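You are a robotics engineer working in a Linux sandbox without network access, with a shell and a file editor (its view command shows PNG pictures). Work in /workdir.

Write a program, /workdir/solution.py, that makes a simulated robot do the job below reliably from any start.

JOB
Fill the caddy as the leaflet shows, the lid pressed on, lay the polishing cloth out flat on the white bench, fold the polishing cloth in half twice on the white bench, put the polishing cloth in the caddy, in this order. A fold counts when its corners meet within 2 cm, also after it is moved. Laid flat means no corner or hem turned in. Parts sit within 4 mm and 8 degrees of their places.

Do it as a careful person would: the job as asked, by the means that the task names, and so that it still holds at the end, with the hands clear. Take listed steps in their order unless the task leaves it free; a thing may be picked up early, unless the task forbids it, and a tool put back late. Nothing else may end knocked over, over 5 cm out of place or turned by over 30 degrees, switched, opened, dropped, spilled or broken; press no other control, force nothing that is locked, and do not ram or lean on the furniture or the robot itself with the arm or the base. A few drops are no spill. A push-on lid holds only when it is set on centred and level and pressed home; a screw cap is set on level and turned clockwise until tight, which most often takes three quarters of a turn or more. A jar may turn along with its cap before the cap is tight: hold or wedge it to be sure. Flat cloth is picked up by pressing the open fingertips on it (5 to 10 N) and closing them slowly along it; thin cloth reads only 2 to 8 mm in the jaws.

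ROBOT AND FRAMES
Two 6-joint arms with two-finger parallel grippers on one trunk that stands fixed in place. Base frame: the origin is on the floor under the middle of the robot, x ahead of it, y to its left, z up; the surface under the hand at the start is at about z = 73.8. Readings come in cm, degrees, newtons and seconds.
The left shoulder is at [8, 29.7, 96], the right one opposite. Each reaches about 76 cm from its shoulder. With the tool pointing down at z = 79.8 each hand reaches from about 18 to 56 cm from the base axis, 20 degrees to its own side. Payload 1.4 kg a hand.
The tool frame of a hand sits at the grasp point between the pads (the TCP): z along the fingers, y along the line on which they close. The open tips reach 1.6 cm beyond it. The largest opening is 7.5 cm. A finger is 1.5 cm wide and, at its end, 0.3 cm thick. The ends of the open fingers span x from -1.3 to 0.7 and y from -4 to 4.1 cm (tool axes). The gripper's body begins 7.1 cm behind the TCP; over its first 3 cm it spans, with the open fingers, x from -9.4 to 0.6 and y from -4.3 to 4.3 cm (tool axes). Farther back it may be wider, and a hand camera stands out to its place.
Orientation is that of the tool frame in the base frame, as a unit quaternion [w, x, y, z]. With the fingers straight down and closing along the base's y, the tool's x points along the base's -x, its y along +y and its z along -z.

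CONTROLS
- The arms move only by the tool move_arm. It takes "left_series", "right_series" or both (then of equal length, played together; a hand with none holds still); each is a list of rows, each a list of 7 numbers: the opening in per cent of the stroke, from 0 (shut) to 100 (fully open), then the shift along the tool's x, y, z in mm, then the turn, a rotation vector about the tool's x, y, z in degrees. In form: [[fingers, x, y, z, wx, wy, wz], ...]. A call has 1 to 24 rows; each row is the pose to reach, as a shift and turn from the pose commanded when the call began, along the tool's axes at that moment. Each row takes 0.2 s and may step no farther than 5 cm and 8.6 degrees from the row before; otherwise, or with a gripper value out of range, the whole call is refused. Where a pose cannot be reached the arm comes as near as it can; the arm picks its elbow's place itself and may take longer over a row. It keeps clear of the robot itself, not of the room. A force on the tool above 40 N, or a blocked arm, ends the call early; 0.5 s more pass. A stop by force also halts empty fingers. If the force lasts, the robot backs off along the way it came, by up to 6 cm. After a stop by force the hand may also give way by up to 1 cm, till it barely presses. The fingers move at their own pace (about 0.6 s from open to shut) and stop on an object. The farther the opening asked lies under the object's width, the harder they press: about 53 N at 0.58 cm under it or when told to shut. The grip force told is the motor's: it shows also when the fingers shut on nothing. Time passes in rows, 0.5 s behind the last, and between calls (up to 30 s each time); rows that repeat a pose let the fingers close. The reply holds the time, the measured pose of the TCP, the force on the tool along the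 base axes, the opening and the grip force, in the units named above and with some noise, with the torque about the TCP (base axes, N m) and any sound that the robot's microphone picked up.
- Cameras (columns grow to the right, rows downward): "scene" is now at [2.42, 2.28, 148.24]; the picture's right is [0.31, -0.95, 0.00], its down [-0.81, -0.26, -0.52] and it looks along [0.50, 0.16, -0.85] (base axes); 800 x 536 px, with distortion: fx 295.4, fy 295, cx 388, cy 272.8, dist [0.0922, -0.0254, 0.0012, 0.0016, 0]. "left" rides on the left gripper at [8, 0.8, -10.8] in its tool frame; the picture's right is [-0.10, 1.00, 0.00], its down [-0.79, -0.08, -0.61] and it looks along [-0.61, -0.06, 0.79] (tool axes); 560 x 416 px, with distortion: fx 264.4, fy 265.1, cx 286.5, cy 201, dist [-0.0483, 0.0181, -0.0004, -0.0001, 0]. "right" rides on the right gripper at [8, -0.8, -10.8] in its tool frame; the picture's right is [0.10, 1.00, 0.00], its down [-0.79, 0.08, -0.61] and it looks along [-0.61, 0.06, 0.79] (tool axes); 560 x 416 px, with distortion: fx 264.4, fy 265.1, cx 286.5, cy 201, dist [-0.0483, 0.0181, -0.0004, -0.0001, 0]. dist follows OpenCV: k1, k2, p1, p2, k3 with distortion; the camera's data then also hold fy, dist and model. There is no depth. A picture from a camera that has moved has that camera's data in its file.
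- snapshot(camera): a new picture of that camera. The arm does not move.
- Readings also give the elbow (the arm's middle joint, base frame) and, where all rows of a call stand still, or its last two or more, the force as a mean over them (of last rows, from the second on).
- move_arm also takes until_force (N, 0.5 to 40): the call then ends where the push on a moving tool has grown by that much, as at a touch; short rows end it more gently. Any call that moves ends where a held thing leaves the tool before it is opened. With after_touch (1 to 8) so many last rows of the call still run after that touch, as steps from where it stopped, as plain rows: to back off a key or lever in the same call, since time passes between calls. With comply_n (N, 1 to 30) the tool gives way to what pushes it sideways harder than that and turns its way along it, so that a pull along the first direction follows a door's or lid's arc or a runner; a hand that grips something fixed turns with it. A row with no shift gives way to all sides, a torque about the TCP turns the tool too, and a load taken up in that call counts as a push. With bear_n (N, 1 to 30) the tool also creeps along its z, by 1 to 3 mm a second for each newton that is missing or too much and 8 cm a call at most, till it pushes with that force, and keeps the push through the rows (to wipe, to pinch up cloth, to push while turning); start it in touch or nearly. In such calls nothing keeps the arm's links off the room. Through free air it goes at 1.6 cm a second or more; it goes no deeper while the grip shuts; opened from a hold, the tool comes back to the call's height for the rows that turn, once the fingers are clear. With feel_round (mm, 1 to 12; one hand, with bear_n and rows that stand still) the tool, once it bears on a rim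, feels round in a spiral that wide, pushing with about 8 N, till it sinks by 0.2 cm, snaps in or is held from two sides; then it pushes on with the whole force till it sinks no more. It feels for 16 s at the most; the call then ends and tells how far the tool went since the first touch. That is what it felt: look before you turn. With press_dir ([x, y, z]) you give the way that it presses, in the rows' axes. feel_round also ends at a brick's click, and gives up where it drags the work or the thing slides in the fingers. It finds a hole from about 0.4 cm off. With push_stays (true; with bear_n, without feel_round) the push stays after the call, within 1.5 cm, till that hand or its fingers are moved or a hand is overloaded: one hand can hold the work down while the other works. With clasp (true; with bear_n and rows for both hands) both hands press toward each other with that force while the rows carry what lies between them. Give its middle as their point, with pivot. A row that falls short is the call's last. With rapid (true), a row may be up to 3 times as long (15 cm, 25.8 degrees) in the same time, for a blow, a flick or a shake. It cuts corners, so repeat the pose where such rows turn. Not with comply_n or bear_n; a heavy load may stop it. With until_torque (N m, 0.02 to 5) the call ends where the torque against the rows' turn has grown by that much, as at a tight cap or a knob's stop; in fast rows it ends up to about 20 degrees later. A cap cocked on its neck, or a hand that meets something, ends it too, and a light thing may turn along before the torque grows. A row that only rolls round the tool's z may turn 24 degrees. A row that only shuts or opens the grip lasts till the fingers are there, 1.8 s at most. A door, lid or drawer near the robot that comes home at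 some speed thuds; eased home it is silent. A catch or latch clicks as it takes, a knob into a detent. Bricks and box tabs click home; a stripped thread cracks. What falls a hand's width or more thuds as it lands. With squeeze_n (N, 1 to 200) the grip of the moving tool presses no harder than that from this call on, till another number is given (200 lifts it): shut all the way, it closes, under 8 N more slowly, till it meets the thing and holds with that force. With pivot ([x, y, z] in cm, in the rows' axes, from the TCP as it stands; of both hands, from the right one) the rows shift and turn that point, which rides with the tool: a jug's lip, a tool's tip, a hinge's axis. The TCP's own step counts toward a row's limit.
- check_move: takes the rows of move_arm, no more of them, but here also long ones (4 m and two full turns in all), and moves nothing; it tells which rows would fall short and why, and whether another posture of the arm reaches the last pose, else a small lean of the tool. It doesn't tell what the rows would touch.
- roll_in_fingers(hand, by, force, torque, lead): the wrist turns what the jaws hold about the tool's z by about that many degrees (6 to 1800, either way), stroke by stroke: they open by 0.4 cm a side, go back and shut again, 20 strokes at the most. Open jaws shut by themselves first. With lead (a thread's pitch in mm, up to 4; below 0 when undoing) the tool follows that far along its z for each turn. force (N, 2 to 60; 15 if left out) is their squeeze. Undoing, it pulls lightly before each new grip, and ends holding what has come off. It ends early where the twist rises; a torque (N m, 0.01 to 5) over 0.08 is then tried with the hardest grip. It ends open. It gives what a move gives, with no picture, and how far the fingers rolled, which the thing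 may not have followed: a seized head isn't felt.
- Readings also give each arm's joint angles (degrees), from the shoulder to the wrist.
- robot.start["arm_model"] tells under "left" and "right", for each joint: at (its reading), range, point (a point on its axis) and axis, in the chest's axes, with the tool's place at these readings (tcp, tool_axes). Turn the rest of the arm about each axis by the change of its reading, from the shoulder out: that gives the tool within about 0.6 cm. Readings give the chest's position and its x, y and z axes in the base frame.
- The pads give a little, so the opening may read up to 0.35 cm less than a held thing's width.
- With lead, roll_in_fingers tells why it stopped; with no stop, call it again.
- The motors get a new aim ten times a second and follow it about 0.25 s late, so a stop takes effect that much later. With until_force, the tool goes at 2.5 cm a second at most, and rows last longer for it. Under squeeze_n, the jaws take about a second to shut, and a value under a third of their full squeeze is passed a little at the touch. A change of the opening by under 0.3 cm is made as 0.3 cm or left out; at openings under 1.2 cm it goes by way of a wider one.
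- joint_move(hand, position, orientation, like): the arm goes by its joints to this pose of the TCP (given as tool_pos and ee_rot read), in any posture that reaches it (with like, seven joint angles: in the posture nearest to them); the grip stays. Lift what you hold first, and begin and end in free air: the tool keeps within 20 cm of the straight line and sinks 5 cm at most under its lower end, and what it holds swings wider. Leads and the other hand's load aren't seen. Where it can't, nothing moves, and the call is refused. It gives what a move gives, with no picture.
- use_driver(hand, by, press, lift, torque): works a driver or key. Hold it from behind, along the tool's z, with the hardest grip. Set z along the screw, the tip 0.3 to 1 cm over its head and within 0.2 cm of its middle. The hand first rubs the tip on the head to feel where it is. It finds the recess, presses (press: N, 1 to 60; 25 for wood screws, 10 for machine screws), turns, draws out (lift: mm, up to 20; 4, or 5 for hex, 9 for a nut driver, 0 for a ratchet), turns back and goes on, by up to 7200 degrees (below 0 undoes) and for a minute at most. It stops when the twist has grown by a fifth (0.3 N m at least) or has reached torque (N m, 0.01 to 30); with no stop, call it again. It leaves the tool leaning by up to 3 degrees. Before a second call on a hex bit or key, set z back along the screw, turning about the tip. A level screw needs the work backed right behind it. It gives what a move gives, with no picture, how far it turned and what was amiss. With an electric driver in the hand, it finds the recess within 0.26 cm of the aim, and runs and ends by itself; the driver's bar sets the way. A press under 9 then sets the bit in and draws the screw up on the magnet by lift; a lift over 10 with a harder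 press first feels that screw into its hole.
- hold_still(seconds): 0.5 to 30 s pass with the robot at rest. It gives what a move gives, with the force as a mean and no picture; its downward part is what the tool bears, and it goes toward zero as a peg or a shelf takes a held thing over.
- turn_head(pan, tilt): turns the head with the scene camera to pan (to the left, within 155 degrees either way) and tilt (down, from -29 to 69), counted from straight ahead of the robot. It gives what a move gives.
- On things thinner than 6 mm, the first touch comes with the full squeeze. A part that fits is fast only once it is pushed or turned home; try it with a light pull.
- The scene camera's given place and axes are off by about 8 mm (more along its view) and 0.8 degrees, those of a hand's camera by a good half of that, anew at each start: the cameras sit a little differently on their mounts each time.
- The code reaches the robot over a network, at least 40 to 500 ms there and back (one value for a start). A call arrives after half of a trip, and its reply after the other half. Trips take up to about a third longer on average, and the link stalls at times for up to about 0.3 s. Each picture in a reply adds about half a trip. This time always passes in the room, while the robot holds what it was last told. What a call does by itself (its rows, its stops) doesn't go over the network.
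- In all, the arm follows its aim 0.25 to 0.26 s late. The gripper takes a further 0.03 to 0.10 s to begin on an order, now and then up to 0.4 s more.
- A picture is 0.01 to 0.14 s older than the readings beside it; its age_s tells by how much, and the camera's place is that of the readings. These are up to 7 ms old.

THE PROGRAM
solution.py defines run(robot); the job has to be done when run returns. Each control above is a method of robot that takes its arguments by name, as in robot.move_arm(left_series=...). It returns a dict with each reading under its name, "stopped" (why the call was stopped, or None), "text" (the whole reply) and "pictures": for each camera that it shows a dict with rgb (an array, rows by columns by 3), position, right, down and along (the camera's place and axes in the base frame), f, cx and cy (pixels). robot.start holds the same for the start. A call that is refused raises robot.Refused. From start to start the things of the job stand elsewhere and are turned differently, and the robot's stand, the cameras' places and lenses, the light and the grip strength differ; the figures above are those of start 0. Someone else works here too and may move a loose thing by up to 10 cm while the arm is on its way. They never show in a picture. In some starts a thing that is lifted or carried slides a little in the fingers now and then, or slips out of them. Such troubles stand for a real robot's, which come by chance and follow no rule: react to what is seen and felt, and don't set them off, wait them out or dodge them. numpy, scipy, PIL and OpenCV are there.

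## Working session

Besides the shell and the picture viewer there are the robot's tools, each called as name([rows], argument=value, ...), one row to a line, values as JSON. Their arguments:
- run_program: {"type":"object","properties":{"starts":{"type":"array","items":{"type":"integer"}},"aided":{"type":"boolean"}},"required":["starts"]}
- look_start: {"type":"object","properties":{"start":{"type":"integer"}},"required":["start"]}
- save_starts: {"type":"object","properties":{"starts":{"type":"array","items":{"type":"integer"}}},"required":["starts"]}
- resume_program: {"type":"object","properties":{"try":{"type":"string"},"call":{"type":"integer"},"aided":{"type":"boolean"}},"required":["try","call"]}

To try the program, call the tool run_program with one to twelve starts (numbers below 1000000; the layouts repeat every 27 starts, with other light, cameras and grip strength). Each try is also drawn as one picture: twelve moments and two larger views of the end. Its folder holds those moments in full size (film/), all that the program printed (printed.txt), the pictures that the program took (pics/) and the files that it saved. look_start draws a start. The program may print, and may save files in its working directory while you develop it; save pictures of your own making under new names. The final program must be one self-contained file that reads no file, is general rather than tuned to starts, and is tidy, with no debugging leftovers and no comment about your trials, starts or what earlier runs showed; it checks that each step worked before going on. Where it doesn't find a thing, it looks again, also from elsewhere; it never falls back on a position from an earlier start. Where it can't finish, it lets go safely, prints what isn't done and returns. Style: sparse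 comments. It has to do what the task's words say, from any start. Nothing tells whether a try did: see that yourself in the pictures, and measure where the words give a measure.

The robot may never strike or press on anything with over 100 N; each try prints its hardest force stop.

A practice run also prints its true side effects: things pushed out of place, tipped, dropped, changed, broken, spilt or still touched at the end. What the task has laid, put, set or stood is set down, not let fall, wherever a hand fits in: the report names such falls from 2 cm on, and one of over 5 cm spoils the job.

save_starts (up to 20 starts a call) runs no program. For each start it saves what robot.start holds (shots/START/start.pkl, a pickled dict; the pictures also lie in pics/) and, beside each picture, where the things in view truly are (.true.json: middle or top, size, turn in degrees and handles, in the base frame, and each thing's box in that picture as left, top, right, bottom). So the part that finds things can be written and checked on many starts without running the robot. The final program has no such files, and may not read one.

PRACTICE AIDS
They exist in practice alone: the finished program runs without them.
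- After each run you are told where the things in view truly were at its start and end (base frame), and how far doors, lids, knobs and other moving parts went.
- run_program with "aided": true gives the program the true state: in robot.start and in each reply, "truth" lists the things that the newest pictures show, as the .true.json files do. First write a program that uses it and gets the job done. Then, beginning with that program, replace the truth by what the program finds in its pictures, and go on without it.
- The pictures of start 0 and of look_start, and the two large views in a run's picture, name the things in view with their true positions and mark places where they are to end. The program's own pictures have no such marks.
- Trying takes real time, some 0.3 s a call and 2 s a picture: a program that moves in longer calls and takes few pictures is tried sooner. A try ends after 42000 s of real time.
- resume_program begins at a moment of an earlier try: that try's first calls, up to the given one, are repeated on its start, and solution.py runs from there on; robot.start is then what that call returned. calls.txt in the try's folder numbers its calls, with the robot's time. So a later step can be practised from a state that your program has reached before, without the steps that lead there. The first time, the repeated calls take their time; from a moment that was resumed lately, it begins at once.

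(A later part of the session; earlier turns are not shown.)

```bash
cd /workdir; python3 -c "
import pickle, json, numpy as np
d=pickle.load(open('shots/0/start.pkl','rb'))
for k,v in d.items():
    if k=='pictures':
        for c,p in v.items(): print(c,{a:(b if a!='rgb' else b.shape) for a,b in p.items()})
    else: print(k,':',v)
"
python3 - <<'E'
import json,glob,pickle
for s in range(40):
    th={}
    for c in ['scene','left','right']:
        for t in json.load(open(f'/workdir/shots/{s}/pics/000_{c}.true.json'))['things']:
            th[t['name']+('_top' if 'top' in t else '')]=t
    d=pickle.load(open(f'/workdir/shots/{s}/start.pkl','rb'))
    print('---',s,d['left_tool_pos'],d['right_tool_pos'],d.get('head pan, tilt'))
    for n,t in th.items():
        print('   ',n,t.get('centre',t.get('top')),t.get('size'),t.get('yaw'),t.get('tilt'),t.get('lies_open',''))
E
```

```text
stopped : None
text : clock: 0.0
left_tool_pos: [29.27, 26.18, 95.97]
left_ee_rot: [-0.011, 0.001, 1.0, 0.009]
left_wrist_force: [-0.9, 0.9, 0.3]
left_wrist_torque: [0.01, 0.02, 0.0]
left_finger_gap: 7.49
left_finger_force: 0.1
left_joint angles: [8.3, 3.1, 0.0, 106.3, 72.0, 90.8, 8.2]
left_elbow: [9.4, 29.51, 122.41]
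right_tool_pos: [27.23, -0.97, 96.11]
right_ee_rot: [0.001, -0.002, 1.0, 0.01]
right_wrist_force: [-1.1, 0.4, -0.4]
right_wrist_torque: [0.01, -0.02, -0.02]
right_finger_gap: 7.49
right_finger_force: 0.1
right_joint angles: [48.3, 24.9, 0.0, 78.4, 75.8, 89.3, 48.1]
right_elbow: [14.69, -20.2, 119.91]
chest position: [0.0, 0.02, 95.99]
chest axes: [[1.0, 0.0, 0.0], [0.0, 1.0, 0.0], [0.0, 0.0, 1.0]]
head pan, tilt: [18.0, 58.6]
clock : 0.0
left_tool_pos : [29.27, 26.18, 95.97]
left_ee_rot : [-0.011, 0.001, 1.0, 0.009]
left_wrist_force : [-0.9, 0.9, 0.3]
left_wrist_torque : [0.01, 0.02, 0.0]
left_finger_gap : 7.49
left_finger_force : 0.1
left_joint angles : [8.3, 3.1, 0.0, 106.3, 72.0, 90.8, 8.2]
left_elbow : [9.4, 29.51, 122.41]
right_tool_pos : [27.23, -0.97, 96.11]
right_ee_rot : [0.001, -0.002, 1.0, 0.01]
right_wrist_force : [-1.1, 0.4, -0.4]
right_wrist_torque : [0.01, -0.02, -0.02]
right_finger_gap : 7.49
right_finger_force : 0.1
right_joint angles : [48.3, 24.9, 0.0, 78.4, 75.8, 89.3, 48.1]
right_elbow : [14.69, -20.2, 119.91]
chest position : [0.0, 0.02, 95.99]
chest axes : [[1.0, 0.0, 0.0], [0.0, 1.0, 0.0], [0.0, 0.0, 1.0]]
head pan, tilt : [18.0, 58.6]
scene {'position': array([  2.42,   2.28, 148.24]), 'right': array([ 0.3087, -0.9512,  0.    ]), 'down': array([-0.8114, -0.2633, -0.5217]), 'along': array([ 0.4963,  0.1611, -0.8531]), 'f': 295.4, 'cx': 388.0, 'cy': 272.8, 'fy': 295.0, 'dist': array([ 0.0922, -0.0254,  0.0012,  0.0016,  0.    ]), 'model': 'radial', 'age_s': 0.088, 'rgb': (536, 800, 3)}
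right {'position': array([ 19.31,  -1.97, 107.02]), 'right': array([-0.1003,  0.9948,  0.0196]), 'down': array([0.7857, 0.0671, 0.615 ]), 'along': array([ 0.6105,  0.0771, -0.7882]), 'f': 264.4, 'cx': 286.5, 'cy': 201.0, 'fy': 265.1, 'dist': array([-0.0483,  0.0181, -0.0004, -0.0001,  0.    ]), 'model': 'radial', 'age_s': 0.093, 'rgb': (416, 560, 3)}
left {'position': array([ 21.61,  26.71, 106.92]), 'right': array([0.0988, 0.995 , 0.014 ]), 'down': array([ 0.8001, -0.0878,  0.5934]), 'along': array([ 0.5916, -0.0475, -0.8048]), 'f': 264.4, 'cx': 286.5, 'cy': 201.0, 'fy': 265.1, 'dist': array([-0.0483,  0.0181, -0.0004, -0.0001,  0.    ]), 'model': 'radial', 'age_s': 0.118, 'rgb': (416, 560, 3)}
arm_model : {'left': {'at': [8.29, 3.08, 0.0, 106.33, 72.02, 90.75, 8.22], 'range': [[-148.0, 173.0], [-88.0, 118.0], [0.0, 0.0], [2.0, 175.0], [-88.0, 88.0], [2.0, 178.0], [-118.0, 118.0]], 'point': [[6.0, 30.0, -4.09], [7.98, 29.71, 0.0], [7.98, 29.71, 0.0], [9.38, 29.5, 26.36], [34.22, 25.88, 23.88], [37.95, 25.34, 16.38], [33.96, 25.97, 12.95]], 'axis': [[0.0, 0.0, -1.0], [0.1442, 0.9895, 0.0], [0.0, 0.0, 0.0], [0.1442, 0.9895, 0.0], [0.1442, 0.9895, 0.0], [0.9892, -0.1442, -0.0249], [0.0228, -0.0166, 0.9996]], 'slides': [False, False, False, False, False, False, False], 'tcp': [29.26, 26.19, -0.04], 'tool_axes': [[-0.9997, 0.0012, 0.0228], [0.0016, 0.9999, 0.0166], [-0.0228, 0.0166, -0.9996]]}, 'right': {'at': [48.26, 24.93, 0.0, 78.37, 75.78, 89.27, 48.11], 'range': [[-148.0, 173.0], [-88.0, 118.0], [0.0, 0.0], [2.0, 175.0], [-88.0, 88.0], [2.0, 178.0], [-118.0, 118.0]], 'point': [[6.0, -30.0, -4.09], [7.33, -28.51, 0.0], [7.33, -28.51, 0.0], [14.74, -20.2, 23.94], [31.53, -1.38, 24.14], [34.24, 1.65, 16.81], [31.62, -1.22, 13.22]], 'axis': [[0.0, 0.0, 1.0], [-0.7462, 0.6658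, 0.0], [0.0, 0.0, 0.0], [-0.7462, 0.6658, 0.0], [-0.7462, 0.6658, 0.0], [-0.6657, -0.7461, -0.016], [0.0012, 0.0204, -0.9998]], 'slides': [False, False, False, False, False, False, False], 'tcp': [27.23, -0.97, 0.11], 'tool_axes': [[-1.0, -0.0027, -0.0013], [-0.0027, 0.9998, 0.0204], [0.0012, 0.0204, -0.9998]]}}
--- 0 [29.27, 26.18, 95.97] [27.23, -0.97, 96.11] [18.0, 58.6]
    caddy [46.2, -12.1, 75.3] [21.4, 29.4, 3.0] -82.0 0 
    beeswax tin [56.1, 29.7, 76.0] [5.4, 5.4, 4.4] 144.0 0 
    round wax brush [44.3, 9.9, 79.3] [3.0, 3.0, 11.0] -113.0 0 
    small oil flask [62.3, 19.0, 77.9] [3.2, 3.2, 8.3] -163.0 0 
    cork block [32.2, 19.9, 76.2] [3.6, 5.0, 4.8] 8.0 0 
    tin lid [47.4, 19.7, 74.3] [6.0, 5.9, 1.1] -8.0 0 
    polishing cloth [40.2, 47.3, 75.9] None None None 0.22
    white bench_top [57.0, 19.7, 73.8] [94.5, 67.8] -81.0 None 
    caddy_top [42.2, -12.6, 74.4] [19.6, 19.6] -82.0 None 
    brush stand [52.2, 5.8, 75.0] [5.0, 5.0, 2.4] -81.0 0 
--- 1 [33.92, 20.44, 96.88] [31.14, -11.82, 96.9] [5.2, 56.0]
    caddy [57.6, -25.3, 76.1] [21.4, 29.4, 3.0] 84.0 0 
    beeswax tin [39.9, 17.4, 76.8] [5.4, 5.4, 4.4] 6.0 0 
    round wax brush [66.3, 0.0, 80.1] [3.0, 3.0, 11.0] 35.0 0 
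    small oil flask [38.0, -6.7, 78.8] [3.2, 3.2, 8.3] 163.0 0 
    cork block [42.2, 6.4, 77.0] [3.6, 5.0, 4.8] 29.0 0 
    tin lid [54.7, 7.5, 75.2] [6.0, 5.9, 1.1] -123.0 0 
    polishing cloth [43.7, 34.3, 77.0] None None None 0.21
    white bench_top [63.7, 6.3, 74.6] [94.5, 67.8] -85.0 None 
    caddy_top [61.6, -25.8, 75.2] [19.6, 19.6] 84.0 None 
    brush stand [63.5, -3.5, 75.8] [5.0, 5.0, 2.4] -76.0 0 
--- 2 [27.23, -2.22, 96.02] [24.97, -34.46, 98.33] [-22.7, 61.9]
    caddy [26.8, -52.5, 75.0] [21.4, 29.4, 3.0] 68.0 0 
    beeswax tin [38.2, -18.4, 75.7] [5.4, 5.4, 4.4] -167.0 0 
    round wax brush [53.4, -19.3, 79.0] [3.0, 3.0, 11.0] 17.0 0 
    small oil flask [28.1, -30.6, 77.6] [3.2, 3.2, 8.3] 9.0 0 
    cork block [41.6, -31.0, 75.9] [3.6, 5.0, 4.8] -120.0 0 
    tin lid [34.0, -8.0, 74.0] [6.0, 5.9, 1.1] 152.0 0 
    polishing cloth [53.7, 6.4, 75.7] None None None 0.19
    white bench_top [52.1, -30.3, 73.5] [94.5, 67.8] -122.0 None 
    caddy_top [30.5, -54.0, 74.1] [19.6, 19.6] 68.0 None 
    brush stand [39.3, -37.7, 74.7] [5.0, 5.0, 2.4] -122.0 0 
    leaflet [64.8, -48.5, 86.8] [42.0, 19.3, 26.5] -119.0 0 
--- 3 [30.35, 13.55, 101.91] [31.19, -12.51, 98.38] [-2.4, 60.8]
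    caddy [38.9, -30.1, 74.5] [21.4, 29.4, 3.0] -96.0 0 
    beeswax tin [38.7, -8.6, 75.2] [5.4, 5.4, 4.4] 177.0 0 
    round wax brush [37.3, -0.1, 78.5] [3.0, 3.0, 11.0] -103.0 0 
    small oil flask [54.3, -4.5, 77.2] [3.2, 3.2, 8.3] -39.0 0 
    cork block [45.6, -13.1, 75.4] [3.6, 5.0, 4.8] -171.0 0 
    tin lid [63.9, 1.7, 73.6] [6.0, 5.9, 1.1] 84.0 0 
    polishing cloth [48.8, 32.1, 75.2] None None None 0.19
    white bench_top [60.6, -2.1, 73.0] [94.5, 67.8] -96.0 None 
    caddy_top [34.9, -29.7, 73.6] [19.6, 19.6] -96.0 None 
    brush stand [52.3, -14.2, 74.2] [5.0, 5.0, 2.4] -96.0 0 
--- 4 [25.96, 9.24, 100.71] [36.08, -16.15, 95.54] [-2.5, 61.0]
    caddy [43.0, -33.7, 74.8] [21.4, 29.4, 3.0] -100.0 0 
    beeswax tin [32.7, -2.9, 75.5] [5.4, 5.4, 4.4] -146.0 0 
    round wax brush [33.4, 7.2, 78.8] [3.0, 3.0, 11.0] 91.0 0 
    small oil flask [59.5, 1.8, 77.4] [3.2, 3.2, 8.3] -46.0 0 
    cork block [51.6, -3.2, 75.7] [3.6, 5.0, 4.8] 156.0 0 
    tin lid [61.3, -7.7, 73.8] [6.0, 5.9, 1.1] 1.0 0 
    polishing cloth [48.0, 27.1, 75.3] None None None 0.27
    white bench_top [59.0, -2.8, 73.3] [94.5, 67.8] -95.0 None 
    caddy_top [39.1, -32.9, 73.8] [19.6, 19.6] -100.0 None 
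    brush stand [51.0, -15.2, 74.5] [5.0, 5.0, 2.4] -95.0 0 
    leaflet [77.3, -15.7, 86.5] [42.0, 19.3, 26.5] -90.0 0 
--- 5 [35.82, 17.28, 95.57] [30.59, -13.42, 98.56] [-4.6, 61.8]
    caddy [41.3, -33.6, 74.8] [21.4, 29.4, 3.0] 82.0 0 
    beeswax tin [36.0, -6.9, 75.5] [5.4, 5.4, 4.4] -151.0 0 
    round wax brush [48.0, -3.4, 78.8] [3.0, 3.0, 11.0] -29.0 0 
    small oil flask [54.6, -7.8, 77.4] [3.2, 3.2, 8.3] 40.0 0 
    cork block [49.5, 14.8, 75.7] [3.6, 5.0, 4.8] 135.0 0 
    tin lid [58.4, 6.0, 73.8] [6.0, 5.9, 1.1] -155.0 0 
    polishing cloth [47.6, 24.6, 75.1] None None None 0.24
    white bench_top [57.1, -2.8, 73.3] [94.5, 67.8] -97.0 None 
    caddy_top [45.3, -34.2, 73.9] [19.6, 19.6] 82.0 None 
    brush stand [48.7, -14.9, 74.5] [5.0, 5.0, 2.4] -97.0 0 
--- 6 [27.27, 3.61, 97.03] [31.42, -23.86, 96.91] [-9.3, 60.4]
    caddy [41.1, -39.0, 76.3] [21.4, 29.4, 3.0] -96.0 0 
    beeswax tin [47.1, -10.5, 77.0] [5.4, 5.4, 4.4] -134.0 0 
    round wax brush [55.7, -23.1, 80.3] [3.0, 3.0, 11.0] -132.0 0 
    small oil flask [50.2, 0.3, 79.0] [3.2, 3.2, 8.3] -85.0 0 
    cork block [42.8, 7.1, 77.2] [3.6, 5.0, 4.8] 31.0 0 
    tin lid [31.5, -5.5, 75.4] [6.0, 5.9, 1.1] 1.0 0 
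    polishing cloth [41.5, 18.8, 76.9] None None None 0.26
    white bench_top [58.0, -11.7, 74.8] [94.5, 67.8] -102.0 None 
    caddy_top [37.1, -38.6, 75.4] [19.6, 19.6] -96.0 None 
    brush stand [48.6, -23.0, 76.0] [5.0, 5.0, 2.4] -102.0 0 
--- 7 [34.53, 19.17, 97.01] [26.5, -6.16, 97.09] [4.2, 60.1]
    caddy [53.3, -23.3, 76.4] [21.4, 29.4, 3.0] -96.0 0 
    beeswax tin [61.7, 17.6, 77.1] [5.4, 5.4, 4.4] 18.0 0 
    round wax brush [64.2, 10.0, 80.4] [3.0, 3.0, 11.0] 146.0 0 
    small oil flask [54.2, 3.0, 79.1] [3.2, 3.2, 8.3] -13.0 0 
    cork block [45.8, 9.5, 77.3] [3.6, 5.0, 4.8] -10.0 0 
    tin lid [53.8, 25.2, 75.5] [6.0, 5.9, 1.1] -84.0 0 
    polishing cloth [39.6, 37.1, 77.3] None None None 0.2
    white bench_top [61.0, 10.1, 75.0] [94.5, 67.8] -82.0 None 
    caddy_top [49.3, -22.9, 75.5] [19.6, 19.6] -96.0 None 
    brush stand [56.0, -3.8, 76.1] [5.0, 5.0, 2.4] -82.0 0 
--- 8 [25.14, 10.38, 102.12] [33.16, -21.42, 97.7] [-0.6, 59.2]
    caddy [43.3, -35.8, 74.5] [21.4, 29.4, 3.0] 95.0 0 
    beeswax tin [40.4, -9.2, 75.2] [5.4, 5.4, 4.4] -154.0 0 
    round wax brush [62.6, -11.0, 78.5] [3.0, 3.0, 11.0] -18.0 0 
    small oil flask [43.5, -20.6, 77.2] [3.2, 3.2, 8.3] 171.0 0 
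    cork block [62.1, 7.3, 75.4] [3.6, 5.0, 4.8] 7.0 0 
    tin lid [54.2, 1.4, 73.6] [6.0, 5.9, 1.1] 74.0 0 
    polishing cloth [45.7, 29.8, 75.1] None None None 0.24
    white bench_top [60.1, -1.3, 73.0] [94.5, 67.8] -88.0 None 
    caddy_top [47.2, -35.4, 73.6] [19.6, 19.6] 95.0 None 
    brush stand [53.6, -14.5, 74.2] [5.0, 5.0, 2.4] -88.0 0 
--- 9 [26.83, 4.59, 98.92] [31.19, -24.04, 95.67] [-8.5, 58.1]
    caddy [50.2, -45.2, 75.1] [21.4, 29.4, 3.0] -102.0 0 
    beeswax tin [47.3, -7.4, 75.8] [5.4, 5.4, 4.4] 157.0 0 
    round wax brush [47.3, -15.4, 79.1] [3.0, 3.0, 11.0] -65.0 0 
    small oil flask [56.3, -12.9, 77.8] [3.2, 3.2, 8.3] -119.0 0 
    cork block [34.8, -8.0, 76.0] [3.6, 5.0, 4.8] -176.0 0 
    tin lid [68.1, -8.0, 74.2] [6.0, 5.9, 1.1] -56.0 0 
    polishing cloth [46.3, 16.8, 75.6] None None None 0.24
    white bench_top [63.6, -11.7, 73.6] [94.5, 67.8] -99.0 None 
    caddy_top [46.2, -44.3, 74.2] [19.6, 19.6] -102.0 None 
    brush stand [54.8, -23.5, 74.8] [5.0, 5.0, 2.4] -99.0 0 
--- 10 [26.86, 6.01, 97.0] [31.24, -23.93, 99.58] [-14.1, 59.4]
    caddy [35.4, -41.9, 76.2] [21.4, 29.4, 3.0] -95.0 0 
    beeswax tin [28.3, -11.1, 76.9] [5.4, 5.4, 4.4] 23.0 0 
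    round wax brush [54.3, -28.4, 80.2] [3.0, 3.0, 11.0] 10.0 0 
    small oil flask [38.3, -20.0, 78.9] [3.2, 3.2, 8.3] -179.0 0 
    cork block [50.9, 3.9, 77.1] [3.6, 5.0, 4.8] -42.0 0 
    tin lid [56.5, -14.5, 75.3] [6.0, 5.9, 1.1] 1.0 0 
    polishing cloth [53.4, 14.1, 76.9] None None None 0.23
    white bench_top [57.3, -14.6, 74.7] [94.5, 67.8] -105.0 None 
    caddy_top [31.4, -41.6, 75.3] [19.6, 19.6] -95.0 None 
    brush stand [47.3, -25.4, 75.9] [5.0, 5.0, 2.4] -105.0 0 
--- 11 [32.59, 8.46, 96.3] [33.72, -20.52, 96.33] [-13.6, 60.2]
    caddy [40.9, -38.5, 75.7] [21.4, 29.4, 3.0] -95.0 0 
    beeswax tin [56.3, -0.8, 76.4] [5.4, 5.4, 4.4] -13.0 0 
    round wax brush [55.5, -12.2, 79.7] [3.0, 3.0, 11.0] -153.0 0 
    small oil flask [45.5, -15.3, 78.3] [3.2, 3.2, 8.3] 97.0 0 
    cork block [29.2, -5.1, 76.6] [3.6, 5.0, 4.8] -17.0 0 
    tin lid [38.6, -8.2, 74.7] [6.0, 5.9, 1.1] 20.0 0 
    polishing cloth [49.4, 21.3, 76.5] None None None 0.2
    white bench_top [59.8, -10.3, 74.2] [94.5, 67.8] -102.0 None 
    caddy_top [36.9, -38.2, 74.7] [19.6, 19.6] -95.0 None 
    brush stand [50.3, -21.6, 75.4] [5.0, 5.0, 2.4] -102.0 0 
    leaflet [76.4, -16.2, 87.4] [42.0, 19.3, 26.5] -101.0 0 
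--- 12 [34.57, 19.66, 96.8] [28.0, -43.89, 99.39] [8.5, 56.2]
    caddy [54.9, -23.7, 76.1] [21.4, 29.4, 3.0] -92.0 0 
    beeswax tin [47.8, -2.1, 76.8] [5.4, 5.4, 4.4] 151.0 0 
    round wax brush [65.9, 7.0, 80.1] [3.0, 3.0, 11.0] -70.0 0 
    small oil flask [36.9, 10.6, 78.7] [3.2, 3.2, 8.3] -22.0 0 
    cork block [43.4, 9.9, 77.0] [3.6, 5.0, 4.8] -169.0 0 
    tin lid [62.6, 24.2, 75.1] [6.0, 5.9, 1.1] 97.0 0 
    polishing cloth [47.9, 31.0, 76.4] None None None 0.26
    white bench_top [65.2, 10.0, 74.6] [94.5, 67.8] -83.0 None 
    caddy_top [50.9, -23.6, 75.2] [19.6, 19.6] -92.0 None 
    black bag [29.5, -74.7, 81.0] None None None 
    sawdust sack [49.4, -69.2, 83.7] None None None 
    brush stand [60.0, -3.8, 75.8] [5.0, 5.0, 2.4] -83.0 0 
--- 13 [34.23, 19.67, 95.8] [27.0, -5.32, 95.71] [11.4, 61.6]
    caddy [46.6, -20.2, 75.2] [21.4, 29.4, 3.0] -76.0 0 
    beeswax tin [49.7, 26.5, 75.9] [5.4, 5.4, 4.4] -121.0 0 
    round wax brush [31.2, -4.3, 79.2] [3.0, 3.0, 11.0] 30.0 0 
    small oil flask [47.0, 7.0, 77.8] [3.2, 3.2, 8.3] -4.0 0 
    cork block [35.0, 3.6, 76.1] [3.6, 5.0, 4.8] 107.0 0 
    tin lid [38.8, 22.8, 74.2] [6.0, 5.9, 1.1] -49.0 0 
    polishing cloth [34.1, 40.9, 75.6] None None None 0.21
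    white bench_top [56.2, 13.3, 73.7] [94.5, 67.8] -80.0 None 
    caddy_top [42.7, -21.1, 74.2] [19.6, 19.6] -76.0 None 
    brush stand [51.7, -0.8, 74.9] [5.0, 5.0, 2.4] -80.0 0 
--- 14 [26.9, 5.84, 100.7] [29.23, -16.35, 101.53] [-3.4, 57.4]
    caddy [50.2, -36.1, 75.5] [21.4, 29.4, 3.0] -97.0 0 
    beeswax tin [51.2, 0.6, 76.2] [5.4, 5.4, 4.4] 15.0 0 
    round wax brush [64.7, -13.8, 79.5] [3.0, 3.0, 11.0] -127.0 0 
    small oil flask [34.9, -18.2, 78.2] [3.2, 3.2, 8.3] 148.0 0 
    cork block [42.6, -12.4, 76.4] [3.6, 5.0, 4.8] 74.0 0 
    tin lid [37.1, 2.1, 74.6] [6.0, 5.9, 1.1] -96.0 0 
    polishing cloth [47.1, 21.7, 76.3] None None None 0.21
    white bench_top [63.0, -1.7, 74.0] [94.5, 67.8] -94.0 None 
    caddy_top [46.2, -35.6, 74.6] [19.6, 19.6] -97.0 None 
    brush stand [55.2, -14.1, 75.2] [5.0, 5.0, 2.4] -94.0 0 
--- 15 [26.65, 5.52, 100.6] [29.48, -15.73, 97.02] [-7.9, 54.3]
    caddy [42.0, -32.1, 76.4] [21.4, 29.4, 3.0] -91.0 0 
    beeswax tin [47.7, 8.4, 77.1] [5.4, 5.4, 4.4] -109.0 0 
    round wax brush [41.1, -14.2, 80.4] [3.0, 3.0, 11.0] 171.0 0 
    small oil flask [57.3, 1.2, 79.1] [3.2, 3.2, 8.3] -19.0 0 
    cork block [32.7, -3.9, 77.3] [3.6, 5.0, 4.8] -162.0 0 
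    tin lid [52.4, -6.5, 75.5] [6.0, 5.9, 1.1] 87.0 0 
    polishing cloth [43.3, 31.1, 77.2] None None None 0.2
    white bench_top [58.6, -1.3, 75.0] [94.5, 67.8] -89.0 None 
    caddy_top [38.0, -32.0, 75.5] [19.6, 19.6] -91.0 None 
    brush stand [51.9, -14.5, 76.1] [5.0, 5.0, 2.4] -89.0 0 
--- 16 [34.07, 19.97, 97.06] [27.09, -4.5, 97.14] [9.7, 58.9]
< truncated lines 229-245 >
... 77.0 0 
    tin lid [79.2, -0.9, 74.1] [6.0, 5.9, 1.1] 92.0 0 
    polishing cloth [60.3, 36.5, 75.9] None None None 0.19
    white bench_top [75.2, 1.7, 73.5] [94.5, 67.8] -96.0 None 
    caddy_top [58.8, -28.1, 74.1] [19.6, 19.6] -90.0 None 
--- 18 [26.94, -4.71, 97.36] [28.06, -39.26, 97.0] [-33.8, 56.3]
    caddy [28.1, -59.5, 76.3] [21.4, 29.4, 3.0] -142.0 0 
    beeswax tin [43.5, -32.4, 77.0] [5.4, 5.4, 4.4] -33.0 0 
    round wax brush [51.7, -34.7, 80.3] [3.0, 3.0, 11.0] -126.0 0 
    small oil flask [33.0, -32.3, 79.0] [3.2, 3.2, 8.3] -21.0 0 
    cork block [53.4, -48.4, 77.2] [3.6, 5.0, 4.8] 43.0 0 
    tin lid [50.1, -24.4, 75.4] [6.0, 5.9, 1.1] 141.0 0 
    polishing cloth [61.4, -2.0, 77.6] None None None 0.17
    white bench_top [56.3, -39.1, 74.8] [94.5, 67.8] -126.0 None 
    caddy_top [25.7, -56.4, 75.4] [19.6, 19.6] -142.0 None 
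    brush stand [43.1, -45.6, 76.0] [5.0, 5.0, 2.4] -126.0 0 
--- 19 [27.06, 5.0, 99.26] [32.55, -22.37, 98.74] [-11.0, 61.6]
    caddy [44.8, -38.7, 74.8] [21.4, 29.4, 3.0] -86.0 0 
    beeswax tin [57.2, -14.7, 75.5] [5.4, 5.4, 4.4] 81.0 0 
    round wax brush [58.4, -0.9, 78.8] [3.0, 3.0, 11.0] -18.0 0 
    small oil flask [34.5, 8.4, 77.5] [3.2, 3.2, 8.3] -97.0 0 
    cork block [37.7, -6.4, 75.7] [3.6, 5.0, 4.8] -164.0 0 
    tin lid [46.6, -6.4, 73.9] [6.0, 5.9, 1.1] 155.0 0 
    polishing cloth [42.0, 18.4, 75.8] None None None 0.21
    white bench_top [56.6, -7.5, 73.3] [94.5, 67.8] -96.0 None 
    caddy_top [40.8, -39.0, 73.9] [19.6, 19.6] -86.0 None 
    brush stand [48.4, -19.7, 74.5] [5.0, 5.0, 2.4] -96.0 0 
--- 20 [30.69, 12.96, 96.77] [29.99, -14.55, 96.63] [0.4, 55.5]
    caddy [54.7, -29.8, 76.1] [21.4, 29.4, 3.0] -99.0 0 
    beeswax tin [55.5, 11.2, 76.8] [5.4, 5.4, 4.4] 168.0 0 
    round wax brush [65.0, -6.9, 80.1] [3.0, 3.0, 11.0] -145.0 0 
    small oil flask [67.5, 3.7, 78.7] [3.2, 3.2, 8.3] -41.0 0 
    cork block [44.9, -8.5, 77.0] [3.6, 5.0, 4.8] 156.0 0 
    tin lid [49.4, 1.6, 75.1] [6.0, 5.9, 1.1] 81.0 0 
    polishing cloth [46.5, 22.4, 76.7] None None None 0.21
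    white bench_top [63.6, 0.8, 74.6] [94.5, 67.8] -89.0 None 
    caddy_top [50.8, -29.2, 75.1] [19.6, 19.6] -99.0 None 
    brush stand [56.9, -12.3, 75.8] [5.0, 5.0, 2.4] -89.0 0 
--- 21 [31.43, 11.99, 97.61] [35.44, -17.38, 95.63] [5.4, 60.2]
    caddy [48.9, -29.8, 74.8] [21.4, 29.4, 3.0] 85.0 0 
    beeswax tin [57.4, 13.4, 75.5] [5.4, 5.4, 4.4] -168.0 0 
    round wax brush [56.5, -3.1, 78.8] [3.0, 3.0, 11.0] -52.0 0 
    small oil flask [39.2, 1.6, 77.5] [3.2, 3.2, 8.3] 110.0 0 
    cork block [48.6, -1.1, 75.7] [3.6, 5.0, 4.8] -41.0 0 
    tin lid [36.3, 15.2, 73.9] [6.0, 5.9, 1.1] 3.0 0 
    polishing cloth [41.7, 32.4, 75.6] None None None 0.19
    white bench_top [59.1, 3.0, 73.4] [94.5, 67.8] -87.0 None 
    caddy_top [52.8, -30.2, 73.9] [19.6, 19.6] 85.0 None 
    brush stand [52.9, -10.3, 74.5] [5.0, 5.0, 2.4] -87.0 0 
--- 22 [26.79, 5.49, 96.96] [30.05, -25.65, 103.19] [-10.5, 60.9]
    caddy [37.8, -38.7, 76.3] [21.4, 29.4, 3.0] -92.0 0 
    beeswax tin [59.3, -17.8, 77.0] [5.4, 5.4, 4.4] -5.0 0 
    round wax brush [40.4, -19.7, 80.3] [3.0, 3.0, 11.0] 166.0 0 
    small oil flask [34.5, -13.6, 79.0] [3.2, 3.2, 8.3] -110.0 0 
    cork block [64.3, 2.1, 77.2] [3.6, 5.0, 4.8] 156.0 0 
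    tin lid [40.7, 4.2, 75.4] [6.0, 5.9, 1.1] -155.0 0 
    polishing cloth [47.4, 19.4, 77.5] None None None 0.22
    white bench_top [58.3, -10.1, 74.8] [94.5, 67.8] -98.0 None 
    caddy_top [33.8, -38.5, 75.4] [19.6, 19.6] -92.0 None 
    brush stand [49.7, -22.1, 76.0] [5.0, 5.0, 2.4] -98.0 0 
--- 23 [30.06, 14.87, 96.19] [30.29, -13.37, 96.12] [2.3, 64.2]
    caddy [40.2, -31.9, 75.6] [21.4, 29.4, 3.0] -76.0 0 
    beeswax tin [32.4, -8.9, 76.3] [5.4, 5.4, 4.4] 139.0 0 
    round wax brush [50.6, 0.8, 79.6] [3.0, 3.0, 11.0] 162.0 0 
    small oil flask [23.0, -8.2, 78.2] [3.2, 3.2, 8.3] -94.0 0 
    cork block [41.1, -1.0, 76.5] [3.6, 5.0, 4.8] 49.0 0 
    tin lid [25.3, 3.2, 74.6] [6.0, 5.9, 1.1] 42.0 0 
    polishing cloth [29.2, 25.9, 76.4] None None None 0.22
    white bench_top [52.4, 2.7, 74.1] [94.5, 67.8] -84.0 None 
    caddy_top [36.3, -32.8, 74.7] [19.6, 19.6] -76.0 None 
    brush stand [46.9, -11.0, 75.3] [5.0, 5.0, 2.4] -84.0 0 
    leaflet [71.1, -2.4, 87.3] [42.0, 19.3, 26.5] -88.0 0 
--- 24 [25.43, 9.79, 101.32] [26.74, -7.12, 101.1] [8.8, 61.6]
    caddy [50.5, -26.0, 76.0] [21.4, 29.4, 3.0] -94.0 0 
    beeswax tin [57.3, 11.7, 76.7] [5.4, 5.4, 4.4] -14.0 0 
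    round wax brush [46.6, 6.0, 80.0] [3.0, 3.0, 11.0] 156.0 0 
    small oil flask [40.7, 11.5, 78.7] [3.2, 3.2, 8.3] -110.0 0 
    cork block [37.3, -1.6, 76.9] [3.6, 5.0, 4.8] -166.0 0 
    tin lid [55.4, 1.6, 75.1] [6.0, 5.9, 1.1] 165.0 0 
    polishing cloth [33.7, 31.5, 76.6] None None None 0.22
    white bench_top [56.9, 5.0, 74.5] [94.5, 67.8] -88.0 None 
    caddy_top [46.5, -25.7, 75.1] [19.6, 19.6] -94.0 None 
    brush stand [50.4, -8.3, 75.7] [5.0, 5.0, 2.4] -88.0 0 
--- 25 [31.15, 23.72, 99.77] [27.08, -4.71, 95.64] [15.2, 57.8]
    caddy [55.5, -10.3, 75.0] [21.4, 29.4, 3.0] -68.0 0 
    beeswax tin [47.1, 21.1, 75.7] [5.4, 5.4, 4.4] -92.0 0 
    round wax brush [49.2, 6.9, 79.0] [3.0, 3.0, 11.0] -82.0 0 
    small oil flask [53.1, 31.2, 77.6] [3.2, 3.2, 8.3] 85.0 0 
    cork block [57.8, 18.7, 75.9] [3.6, 5.0, 4.8] -178.0 0 
    tin lid [38.9, 32.1, 74.0] [6.0, 5.9, 1.1] -63.0 0 
    polishing cloth [33.8, 46.8, 75.3] None None None 0.25
    white bench_top [60.8, 22.3, 73.5] [94.5, 67.8] -76.0 None 
    caddy_top [51.8, -11.8, 74.1] [19.6, 19.6] -68.0 None 
    brush stand [57.2, 8.0, 74.7] [5.0, 5.0, 2.4] -76.0 0 
--- 26 [24.08, 31.41, 87.5] [24.27, -31.06, 87.61] [-56.4, 53.4]
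    caddy [3.4, -59.9, 76.1] [21.4, 29.4, 3.0] -136.0 0 
    beeswax tin [47.2, -44.2, 76.8] [5.4, 5.4, 4.4] -123.0 0 
    round wax brush [37.4, -64.0, 80.1] [3.0, 3.0, 11.0] -67.0 0 
    small oil flask [17.8, -36.0, 78.8] [3.2, 3.2, 8.3] 113.0 0 
    cork block [34.4, -42.5, 77.0] [3.6, 5.0, 4.8] 29.0 0 
    tin lid [36.6, -56.4, 75.2] [6.0, 5.9, 1.1] -136.0 0 
    polishing cloth [49.6, -17.1, 77.2] None None None 0.19
    white bench_top [38.7, -53.9, 74.6] [94.5, 67.8] -144.0 None 
    brush stand [24.1, -55.9, 75.8] [5.0, 5.0, 2.4] -144.0 0 
--- 27 [29.69, 25.36, 96.12] [27.31, -1.0, 98.73] [16.3, 59.7]
    caddy [46.2, -12.1, 75.3] [21.4, 29.4, 3.0] -82.0 0 
    beeswax tin [56.1, 29.7, 76.0] [5.4, 5.4, 4.4] 144.0 0 
    round wax brush [44.3, 9.9, 79.3] [3.0, 3.0, 11.0] -113.0 0 
    small oil flask [62.3, 19.0, 78.0] [3.2, 3.2, 8.3] -163.0 0 
    cork block [32.2, 19.9, 76.2] [3.6, 5.0, 4.8] 8.0 0 
    tin lid [47.4, 19.7, 74.4] [6.0, 5.9, 1.1] -8.0 0 
    polishing cloth [40.2, 47.3, 75.9] None None None 0.22
    white bench_top [57.0, 19.7, 73.8] [94.5, 67.8] -81.0 None 
    caddy_top [42.2, -12.6, 74.4] [19.6, 19.6] -82.0 None 
    brush stand [52.2, 5.8, 75.0] [5.0, 5.0, 2.4] -81.0 0 
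--- 28 [30.7, 13.17, 99.56] [30.43, -13.59, 96.57] [4.2, 56.4]
    caddy [57.6, -25.3, 75.8] [21.4, 29.4, 3.0] 84.0 0 
    beeswax tin [39.9, 17.4, 76.5] [5.4, 5.4, 4.4] 6.0 0 
    round wax brush [66.3, 0.0, 79.8] [3.0, 3.0, 11.0] 35.0 0 
    small oil flask [38.0, -6.7, 78.4] [3.2, 3.2, 8.3] 163.0 0 
    cork block [42.2, 6.4, 76.7] [3.6, 5.0, 4.8] 29.0 0 
    tin lid [54.7, 7.5, 74.8] [6.0, 5.9, 1.1] -123.0 0 
    polishing cloth [43.7, 34.3, 76.7] None None None 0.21
    white bench_top [63.7, 6.3, 74.3] [94.5, 67.8] -85.0 None 
    caddy_top [61.6, -25.8, 74.9] [19.6, 19.6] 84.0 None 
    brush stand [63.5, -3.5, 75.5] [5.0, 5.0, 2.4] -76.0 0 
--- 29 [27.32, -0.66, 96.21] [24.75, -30.56, 95.75] [-31.2, 60.1]
    caddy [26.8, -52.5, 75.2] [21.4, 29.4, 3.0] 68.0 0 
    beeswax tin [38.2, -18.4, 75.9] [5.4, 5.4, 4.4] -167.0 0 
    round wax brush [53.4, -19.3, 79.2] [3.0, 3.0, 11.0] 17.0 0 
    small oil flask [28.1, -30.6, 77.9] [3.2, 3.2, 8.3] 9.0 0 
    cork block [41.6, -31.0, 76.1] [3.6, 5.0, 4.8] -120.0 0 
    tin lid [34.0, -8.0, 74.3] [6.0, 5.9, 1.1] 152.0 0 
    polishing cloth [53.7, 6.4, 75.9] None None None 0.19
    white bench_top [52.1, -30.3, 73.7] [94.5, 67.8] -122.0 None 
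    caddy_top [30.5, -54.0, 74.3] [19.6, 19.6] 68.0 None 
    brush stand [39.3, -37.7, 74.9] [5.0, 5.0, 2.4] -122.0 0 
--- 30 [32.48, 7.96, 95.38] [35.98, -16.15, 95.37] [-0.8, 64.9]
    caddy [38.9, -30.1, 74.7] [21.4, 29.4, 3.0] -96.0 0 
    beeswax tin [38.7, -8.6, 75.4] [5.4, 5.4, 4.4] 177.0 0 
    round wax brush [37.3, -0.1, 78.7] [3.0, 3.0, 11.0] -103.0 0 
    small oil flask [54.3, -4.5, 77.3] [3.2, 3.2, 8.3] -39.0 0 
    cork block [45.6, -13.1, 75.6] [3.6, 5.0, 4.8] -171.0 0 
    tin lid [63.9, 1.7, 73.7] [6.0, 5.9, 1.1] 84.0 0 
    polishing cloth [48.8, 32.1, 75.4] None None None 0.19
    white bench_top [60.6, -2.1, 73.2] [94.5, 67.8] -96.0 None 
    caddy_top [34.9, -29.7, 73.8] [19.6, 19.6] -96.0 None 
    brush stand [52.3, -14.2, 74.4] [5.0, 5.0, 2.4] -96.0 0 
--- 31 [25.81, 9.22, 99.8] [28.47, -17.33, 102.04] [-4.8, 59.1]
    caddy [43.0, -33.7, 75.5] [21.4, 29.4, 3.0] -100.0 0 
    beeswax tin [32.7, -2.9, 76.2] [5.4, 5.4, 4.4] -146.0 0 
    round wax brush [33.4, 7.2, 79.5] [3.0, 3.0, 11.0] 91.0 0 
    small oil flask [59.5, 1.8, 78.1] [3.2, 3.2, 8.3] -46.0 0 
    cork block [51.6, -3.2, 76.4] [3.6, 5.0, 4.8] 156.0 0 
    tin lid [61.3, -7.7, 74.5] [6.0, 5.9, 1.1] 1.0 0 
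    polishing cloth [48.0, 27.1, 76.0] None None None 0.27
    white bench_top [59.0, -2.8, 74.0] [94.5, 67.8] -95.0 None 
    caddy_top [39.1, -32.9, 74.5] [19.6, 19.6] -100.0 None 
    brush stand [51.0, -15.2, 75.2] [5.0, 5.0, 2.4] -95.0 0 
--- 32 [32.5, 8.6, 96.41] [30.67, -12.99, 96.36] [2.1, 63.2]
    caddy [41.3, -33.6, 75.6] [21.4, 29.4, 3.0] 82.0 0 
    beeswax tin [36.0, -6.9, 76.3] [5.4, 5.4, 4.4] -151.0 0 
    round wax brush [48.0, -3.4, 79.6] [3.0, 3.0, 11.0] -29.0 0 
    small oil flask [54.6, -7.8, 78.3] [3.2, 3.2, 8.3] 40.0 0 
    cork block [49.5, 14.8, 76.5] [3.6, 5.0, 4.8] 135.0 0 
    tin lid [58.4, 6.0, 74.7] [6.0, 5.9, 1.1] -155.0 0 
    polishing cloth [47.6, 24.6, 75.9] None None None 0.24
    white bench_top [57.1, -2.8, 74.1] [94.5, 67.8] -97.0 None 
    caddy_top [45.3, -34.2, 74.7] [19.6, 19.6] 82.0 None 
    brush stand [48.7, -14.9, 75.3] [5.0, 5.0, 2.4] -97.0 0 
--- 33 [31.77, 9.83, 95.88] [32.36, -22.6, 95.8] [-3.9, 61.4]
    caddy [42.1, -34.1, 75.2] [21.4, 29.4, 3.0] -96.0 0 
    beeswax tin [48.1, -5.6, 75.9] [5.4, 5.4, 4.4] -134.0 0 
    round wax brush [56.7, -18.3, 79.2] [3.0, 3.0, 11.0] -132.0 0 
    small oil flask [51.2, 5.2, 77.8] [3.2, 3.2, 8.3] -85.0 0 
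    cork block [43.8, 12.0, 76.1] [3.6, 5.0, 4.8] 31.0 0 
    tin lid [32.5, -0.6, 74.2] [6.0, 5.9, 1.1] 1.0 0 
    polishing cloth [42.6, 23.7, 75.7] None None None 0.26
    white bench_top [59.1, -6.8, 73.7] [94.5, 67.8] -102.0 None 
    caddy_top [38.1, -33.7, 74.2] [19.6, 19.6] -96.0 None 
    brush stand [49.6, -18.1, 74.9] [5.0, 5.0, 2.4] -102.0 0 
--- 34 [34.71, 30.4, 95.77] [27.09, -4.76, 99.07] [11.1, 57.8]
    caddy [52.6, -18.3, 75.2] [21.4, 29.4, 3.0] -96.0 0 
    beeswax tin [61.0, 22.5, 75.9] [5.4, 5.4, 4.4] 18.0 0 
    round wax brush [63.4, 15.0, 79.2] [3.0, 3.0, 11.0] 146.0 0 
    small oil flask [53.5, 7.9, 77.9] [3.2, 3.2, 8.3] -13.0 0 
    cork block [45.1, 14.4, 76.1] [3.6, 5.0, 4.8] -10.0 0 
    tin lid [53.1, 30.2, 74.3] [6.0, 5.9, 1.1] -84.0 0 
    polishing cloth [38.9, 42.1, 76.1] None None None 0.2
    white bench_top [60.2, 15.0, 73.8] [94.5, 67.8] -82.0 None 
    caddy_top [48.6, -18.0, 74.3] [19.6, 19.6] -96.0 None 
    brush stand [55.3, 1.1, 74.9] [5.0, 5.0, 2.4] -82.0 0 
--- 35 [30.85, 13.57, 96.65] [29.74, -15.15, 102.91] [-0.2, 58.2]
    caddy [43.3, -35.8, 76.0] [21.4, 29.4, 3.0] 95.0 0 
    beeswax tin [40.4, -9.2, 76.7] [5.4, 5.4, 4.4] -154.0 0 
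    round wax brush [62.6, -11.0, 80.0] [3.0, 3.0, 11.0] -18.0 0 
    small oil flask [43.5, -20.6, 78.6] [3.2, 3.2, 8.3] 171.0 0 
    cork block [62.1, 7.3, 76.9] [3.6, 5.0, 4.8] 7.0 0 
    tin lid [54.2, 1.4, 75.0] [6.0, 5.9, 1.1] 74.0 0 
    polishing cloth [45.7, 29.8, 76.5] None None None 0.24
    white bench_top [60.1, -1.3, 74.5] [94.5, 67.8] -88.0 None 
    caddy_top [47.2, -35.4, 75.1] [19.6, 19.6] 95.0 None 
    brush stand [53.6, -14.5, 75.7] [5.0, 5.0, 2.4] -88.0 0 
--- 36 [27.41, 3.01, 96.19] [28.16, -17.74, 102.87] [-12.5, 58.2]
    caddy [50.2, -45.2, 75.5] [21.4, 29.4, 3.0] -102.0 0 
    beeswax tin [47.3, -7.4, 76.2] [5.4, 5.4, 4.4] 157.0 0 
    round wax brush [47.3, -15.4, 79.5] [3.0, 3.0, 11.0] -65.0 0 
    small oil flask [56.3, -12.9, 78.1] [3.2, 3.2, 8.3] -119.0 0 
    cork block [34.8, -8.0, 76.4] [3.6, 5.0, 4.8] -176.0 0 
    tin lid [68.1, -8.0, 74.5] [6.0, 5.9, 1.1] -56.0 0 
    polishing cloth [46.3, 16.8, 76.0] None None None 0.24
    white bench_top [63.6, -11.7, 74.0] [94.5, 67.8] -99.0 None 
    caddy_top [46.2, -44.3, 74.6] [19.6, 19.6] -102.0 None 
    brush stand [54.8, -23.5, 75.2] [5.0, 5.0, 2.4] -99.0 0 
--- 37 [26.57, 6.0, 99.57] [37.65, -27.66, 95.33] [-4.6, 60.8]
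    caddy [36.7, -37.1, 74.6] [21.4, 29.4, 3.0] -95.0 0 
    beeswax tin [29.6, -6.3, 75.3] [5.4, 5.4, 4.4] 23.0 0 
    round wax brush [55.6, -23.6, 78.6] [3.0, 3.0, 11.0] 10.0 0 
    small oil flask [39.5, -15.2, 77.3] [3.2, 3.2, 8.3] -179.0 0 
    cork block [52.2, 8.8, 75.5] [3.6, 5.0, 4.8] -42.0 0 
    tin lid [57.8, -9.7, 73.7] [6.0, 5.9, 1.1] 1.0 0 
    polishing cloth [54.6, 18.9, 75.3] None None None 0.23
    white bench_top [58.6, -9.7, 73.1] [94.5, 67.8] -105.0 None 
    caddy_top [32.7, -36.7, 73.7] [19.6, 19.6] -95.0 None 
    brush stand [48.6, -20.5, 74.3] [5.0, 5.0, 2.4] -105.0 0 
    leaflet [77.1, -16.7, 86.4] [42.0, 19.3, 26.5] -115.0 0 
--- 38 [26.8, 4.87, 99.16] [29.95, -25.64, 98.43] [-10.6, 59.7]
    caddy [40.9, -38.5, 75.0] [21.4, 29.4, 3.0] -95.0 0 
    beeswax tin [56.3, -0.8, 75.7] [5.4, 5.4, 4.4] -13.0 0 
    round wax brush [55.5, -12.2, 79.0] [3.0, 3.0, 11.0] -153.0 0 
    small oil flask [45.5, -15.3, 77.7] [3.2, 3.2, 8.3] 97.0 0 
    cork block [29.2, -5.1, 75.9] [3.6, 5.0, 4.8] -17.0 0 
    tin lid [38.6, -8.2, 74.1] [6.0, 5.9, 1.1] 20.0 0 
    polishing cloth [49.4, 21.3, 75.9] None None None 0.2
    white bench_top [59.8, -10.3, 73.5] [94.5, 67.8] -102.0 None 
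    caddy_top [36.9, -38.2, 74.1] [19.6, 19.6] -95.0 None 
    brush stand [50.3, -21.6, 74.7] [5.0, 5.0, 2.4] -102.0 0 
--- 39 [34.78, 19.28, 96.65] [32.24, -8.95, 96.67] [5.1, 55.1]
    caddy [54.9, -23.7, 75.9] [21.4, 29.4, 3.0] -92.0 0 
    beeswax tin [47.8, -2.1, 76.6] [5.4, 5.4, 4.4] 151.0 0 
    round wax brush [65.9, 7.0, 79.9] [3.0, 3.0, 11.0] -70.0 0 
    small oil flask [36.9, 10.6, 78.6] [3.2, 3.2, 8.3] -22.0 0 
    cork block [43.4, 9.9, 76.8] [3.6, 5.0, 4.8] -169.0 0 
    tin lid [62.6, 24.3, 75.0] [6.0, 5.9, 1.1] 97.0 0 
    polishing cloth [47.9, 31.0, 76.2] None None None 0.26
    white bench_top [65.2, 10.0, 74.4] [94.5, 67.8] -83.0 None 
    caddy_top [50.9, -23.6, 75.0] [19.6, 19.6] -92.0 None 
    brush stand [60.0, -3.8, 75.6] [5.0, 5.0, 2.4] -83.0 0 
```

```bash
cd /workdir; mkdir -p v; python3 - <<'E'
import cv2,numpy as np
ims=[cv2.imread(f'shots/{s}/pics/000_scene.png') for s in [1,2,17,18,26,23]]
m=np.vstack([np.hstack(ims[i:i+2]) for i in range(0,6,2)])
cv2.imwrite('v/a.png',m)
E
python3 - <<'E'
import json,glob,pickle
for s in [16,17]:
    th={}
    for c in ['scene','left','right']:
        for t in json.load(open(f'/workdir/shots/{s}/pics/000_{c}.true.json'))['things']:
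            th[t['name']+('_top' if 'top' in t else '')]=t
    d=pickle.load(open(f'/workdir/shots/{s}/start.pkl','rb'))
    print('---',s,d['left_tool_pos'],d['right_tool_pos'],d.get('head pan, tilt'))
    for n,t in th.items():
        print('   ',n,t.get('centre',t.get('top')),t.get('size'),t.get('yaw'),t.get('tilt'),t.get('lies_open',''))
E
```

```text
--- 16 [34.07, 19.97, 97.06] [27.09, -4.5, 97.14] [9.7, 58.9]
    caddy [54.6, -19.7, 76.4] [21.4, 29.4, 3.0] 94.0 0 
    beeswax tin [45.6, 10.5, 77.1] [5.4, 5.4, 4.4] 47.0 0 
    round wax brush [62.2, 10.4, 80.4] [3.0, 3.0, 11.0] 76.0 0 
    small oil flask [38.2, 17.0, 79.0] [3.2, 3.2, 8.3] -49.0 0 
    cork block [54.8, 17.3, 77.3] [3.6, 5.0, 4.8] 5.0 0 
    tin lid [36.6, 6.4, 75.4] [6.0, 5.9, 1.1] 66.0 0 
    polishing cloth [34.1, 40.9, 77.4] None None None 0.18
    white bench_top [57.1, 13.8, 74.9] [94.5, 67.8] -76.0 None 
    caddy_top [58.6, -19.4, 75.5] [19.6, 19.6] 94.0 None 
    brush stand [53.6, -0.5, 76.1] [5.0, 5.0, 2.4] -76.0 0 
    leaflet [74.6, 19.9, 88.2] [42.0, 19.3, 26.5] -76.0 0 
--- 17 [25.55, 9.37, 102.0] [26.85, -7.39, 102.15] [3.6, 54.7]
    caddy [62.8, -28.1, 75.0] [21.4, 29.4, 3.0] -90.0 0 
    beeswax tin [66.0, 17.3, 75.7] [5.4, 5.4, 4.4] -127.0 0 
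    round wax brush [62.2, 8.5, 79.0] [3.0, 3.0, 11.0] 15.0 0 
    small oil flask [61.2, -2.3, 77.7] [3.2, 3.2, 8.3] 81.0 0 
    cork block [52.9, 7.3, 75.9] [3.6, 5.0, 4.8] 77.0 0 
    tin lid [79.2, -0.9, 74.1] [6.0, 5.9, 1.1] 92.0 0 
    polishing cloth [60.3, 36.5, 75.9] None None None 0.19
    white bench_top [75.2, 1.7, 73.5] [94.5, 67.8] -96.0 None 
    caddy_top [58.8, -28.1, 74.1] [19.6, 19.6] -90.0 None 
```

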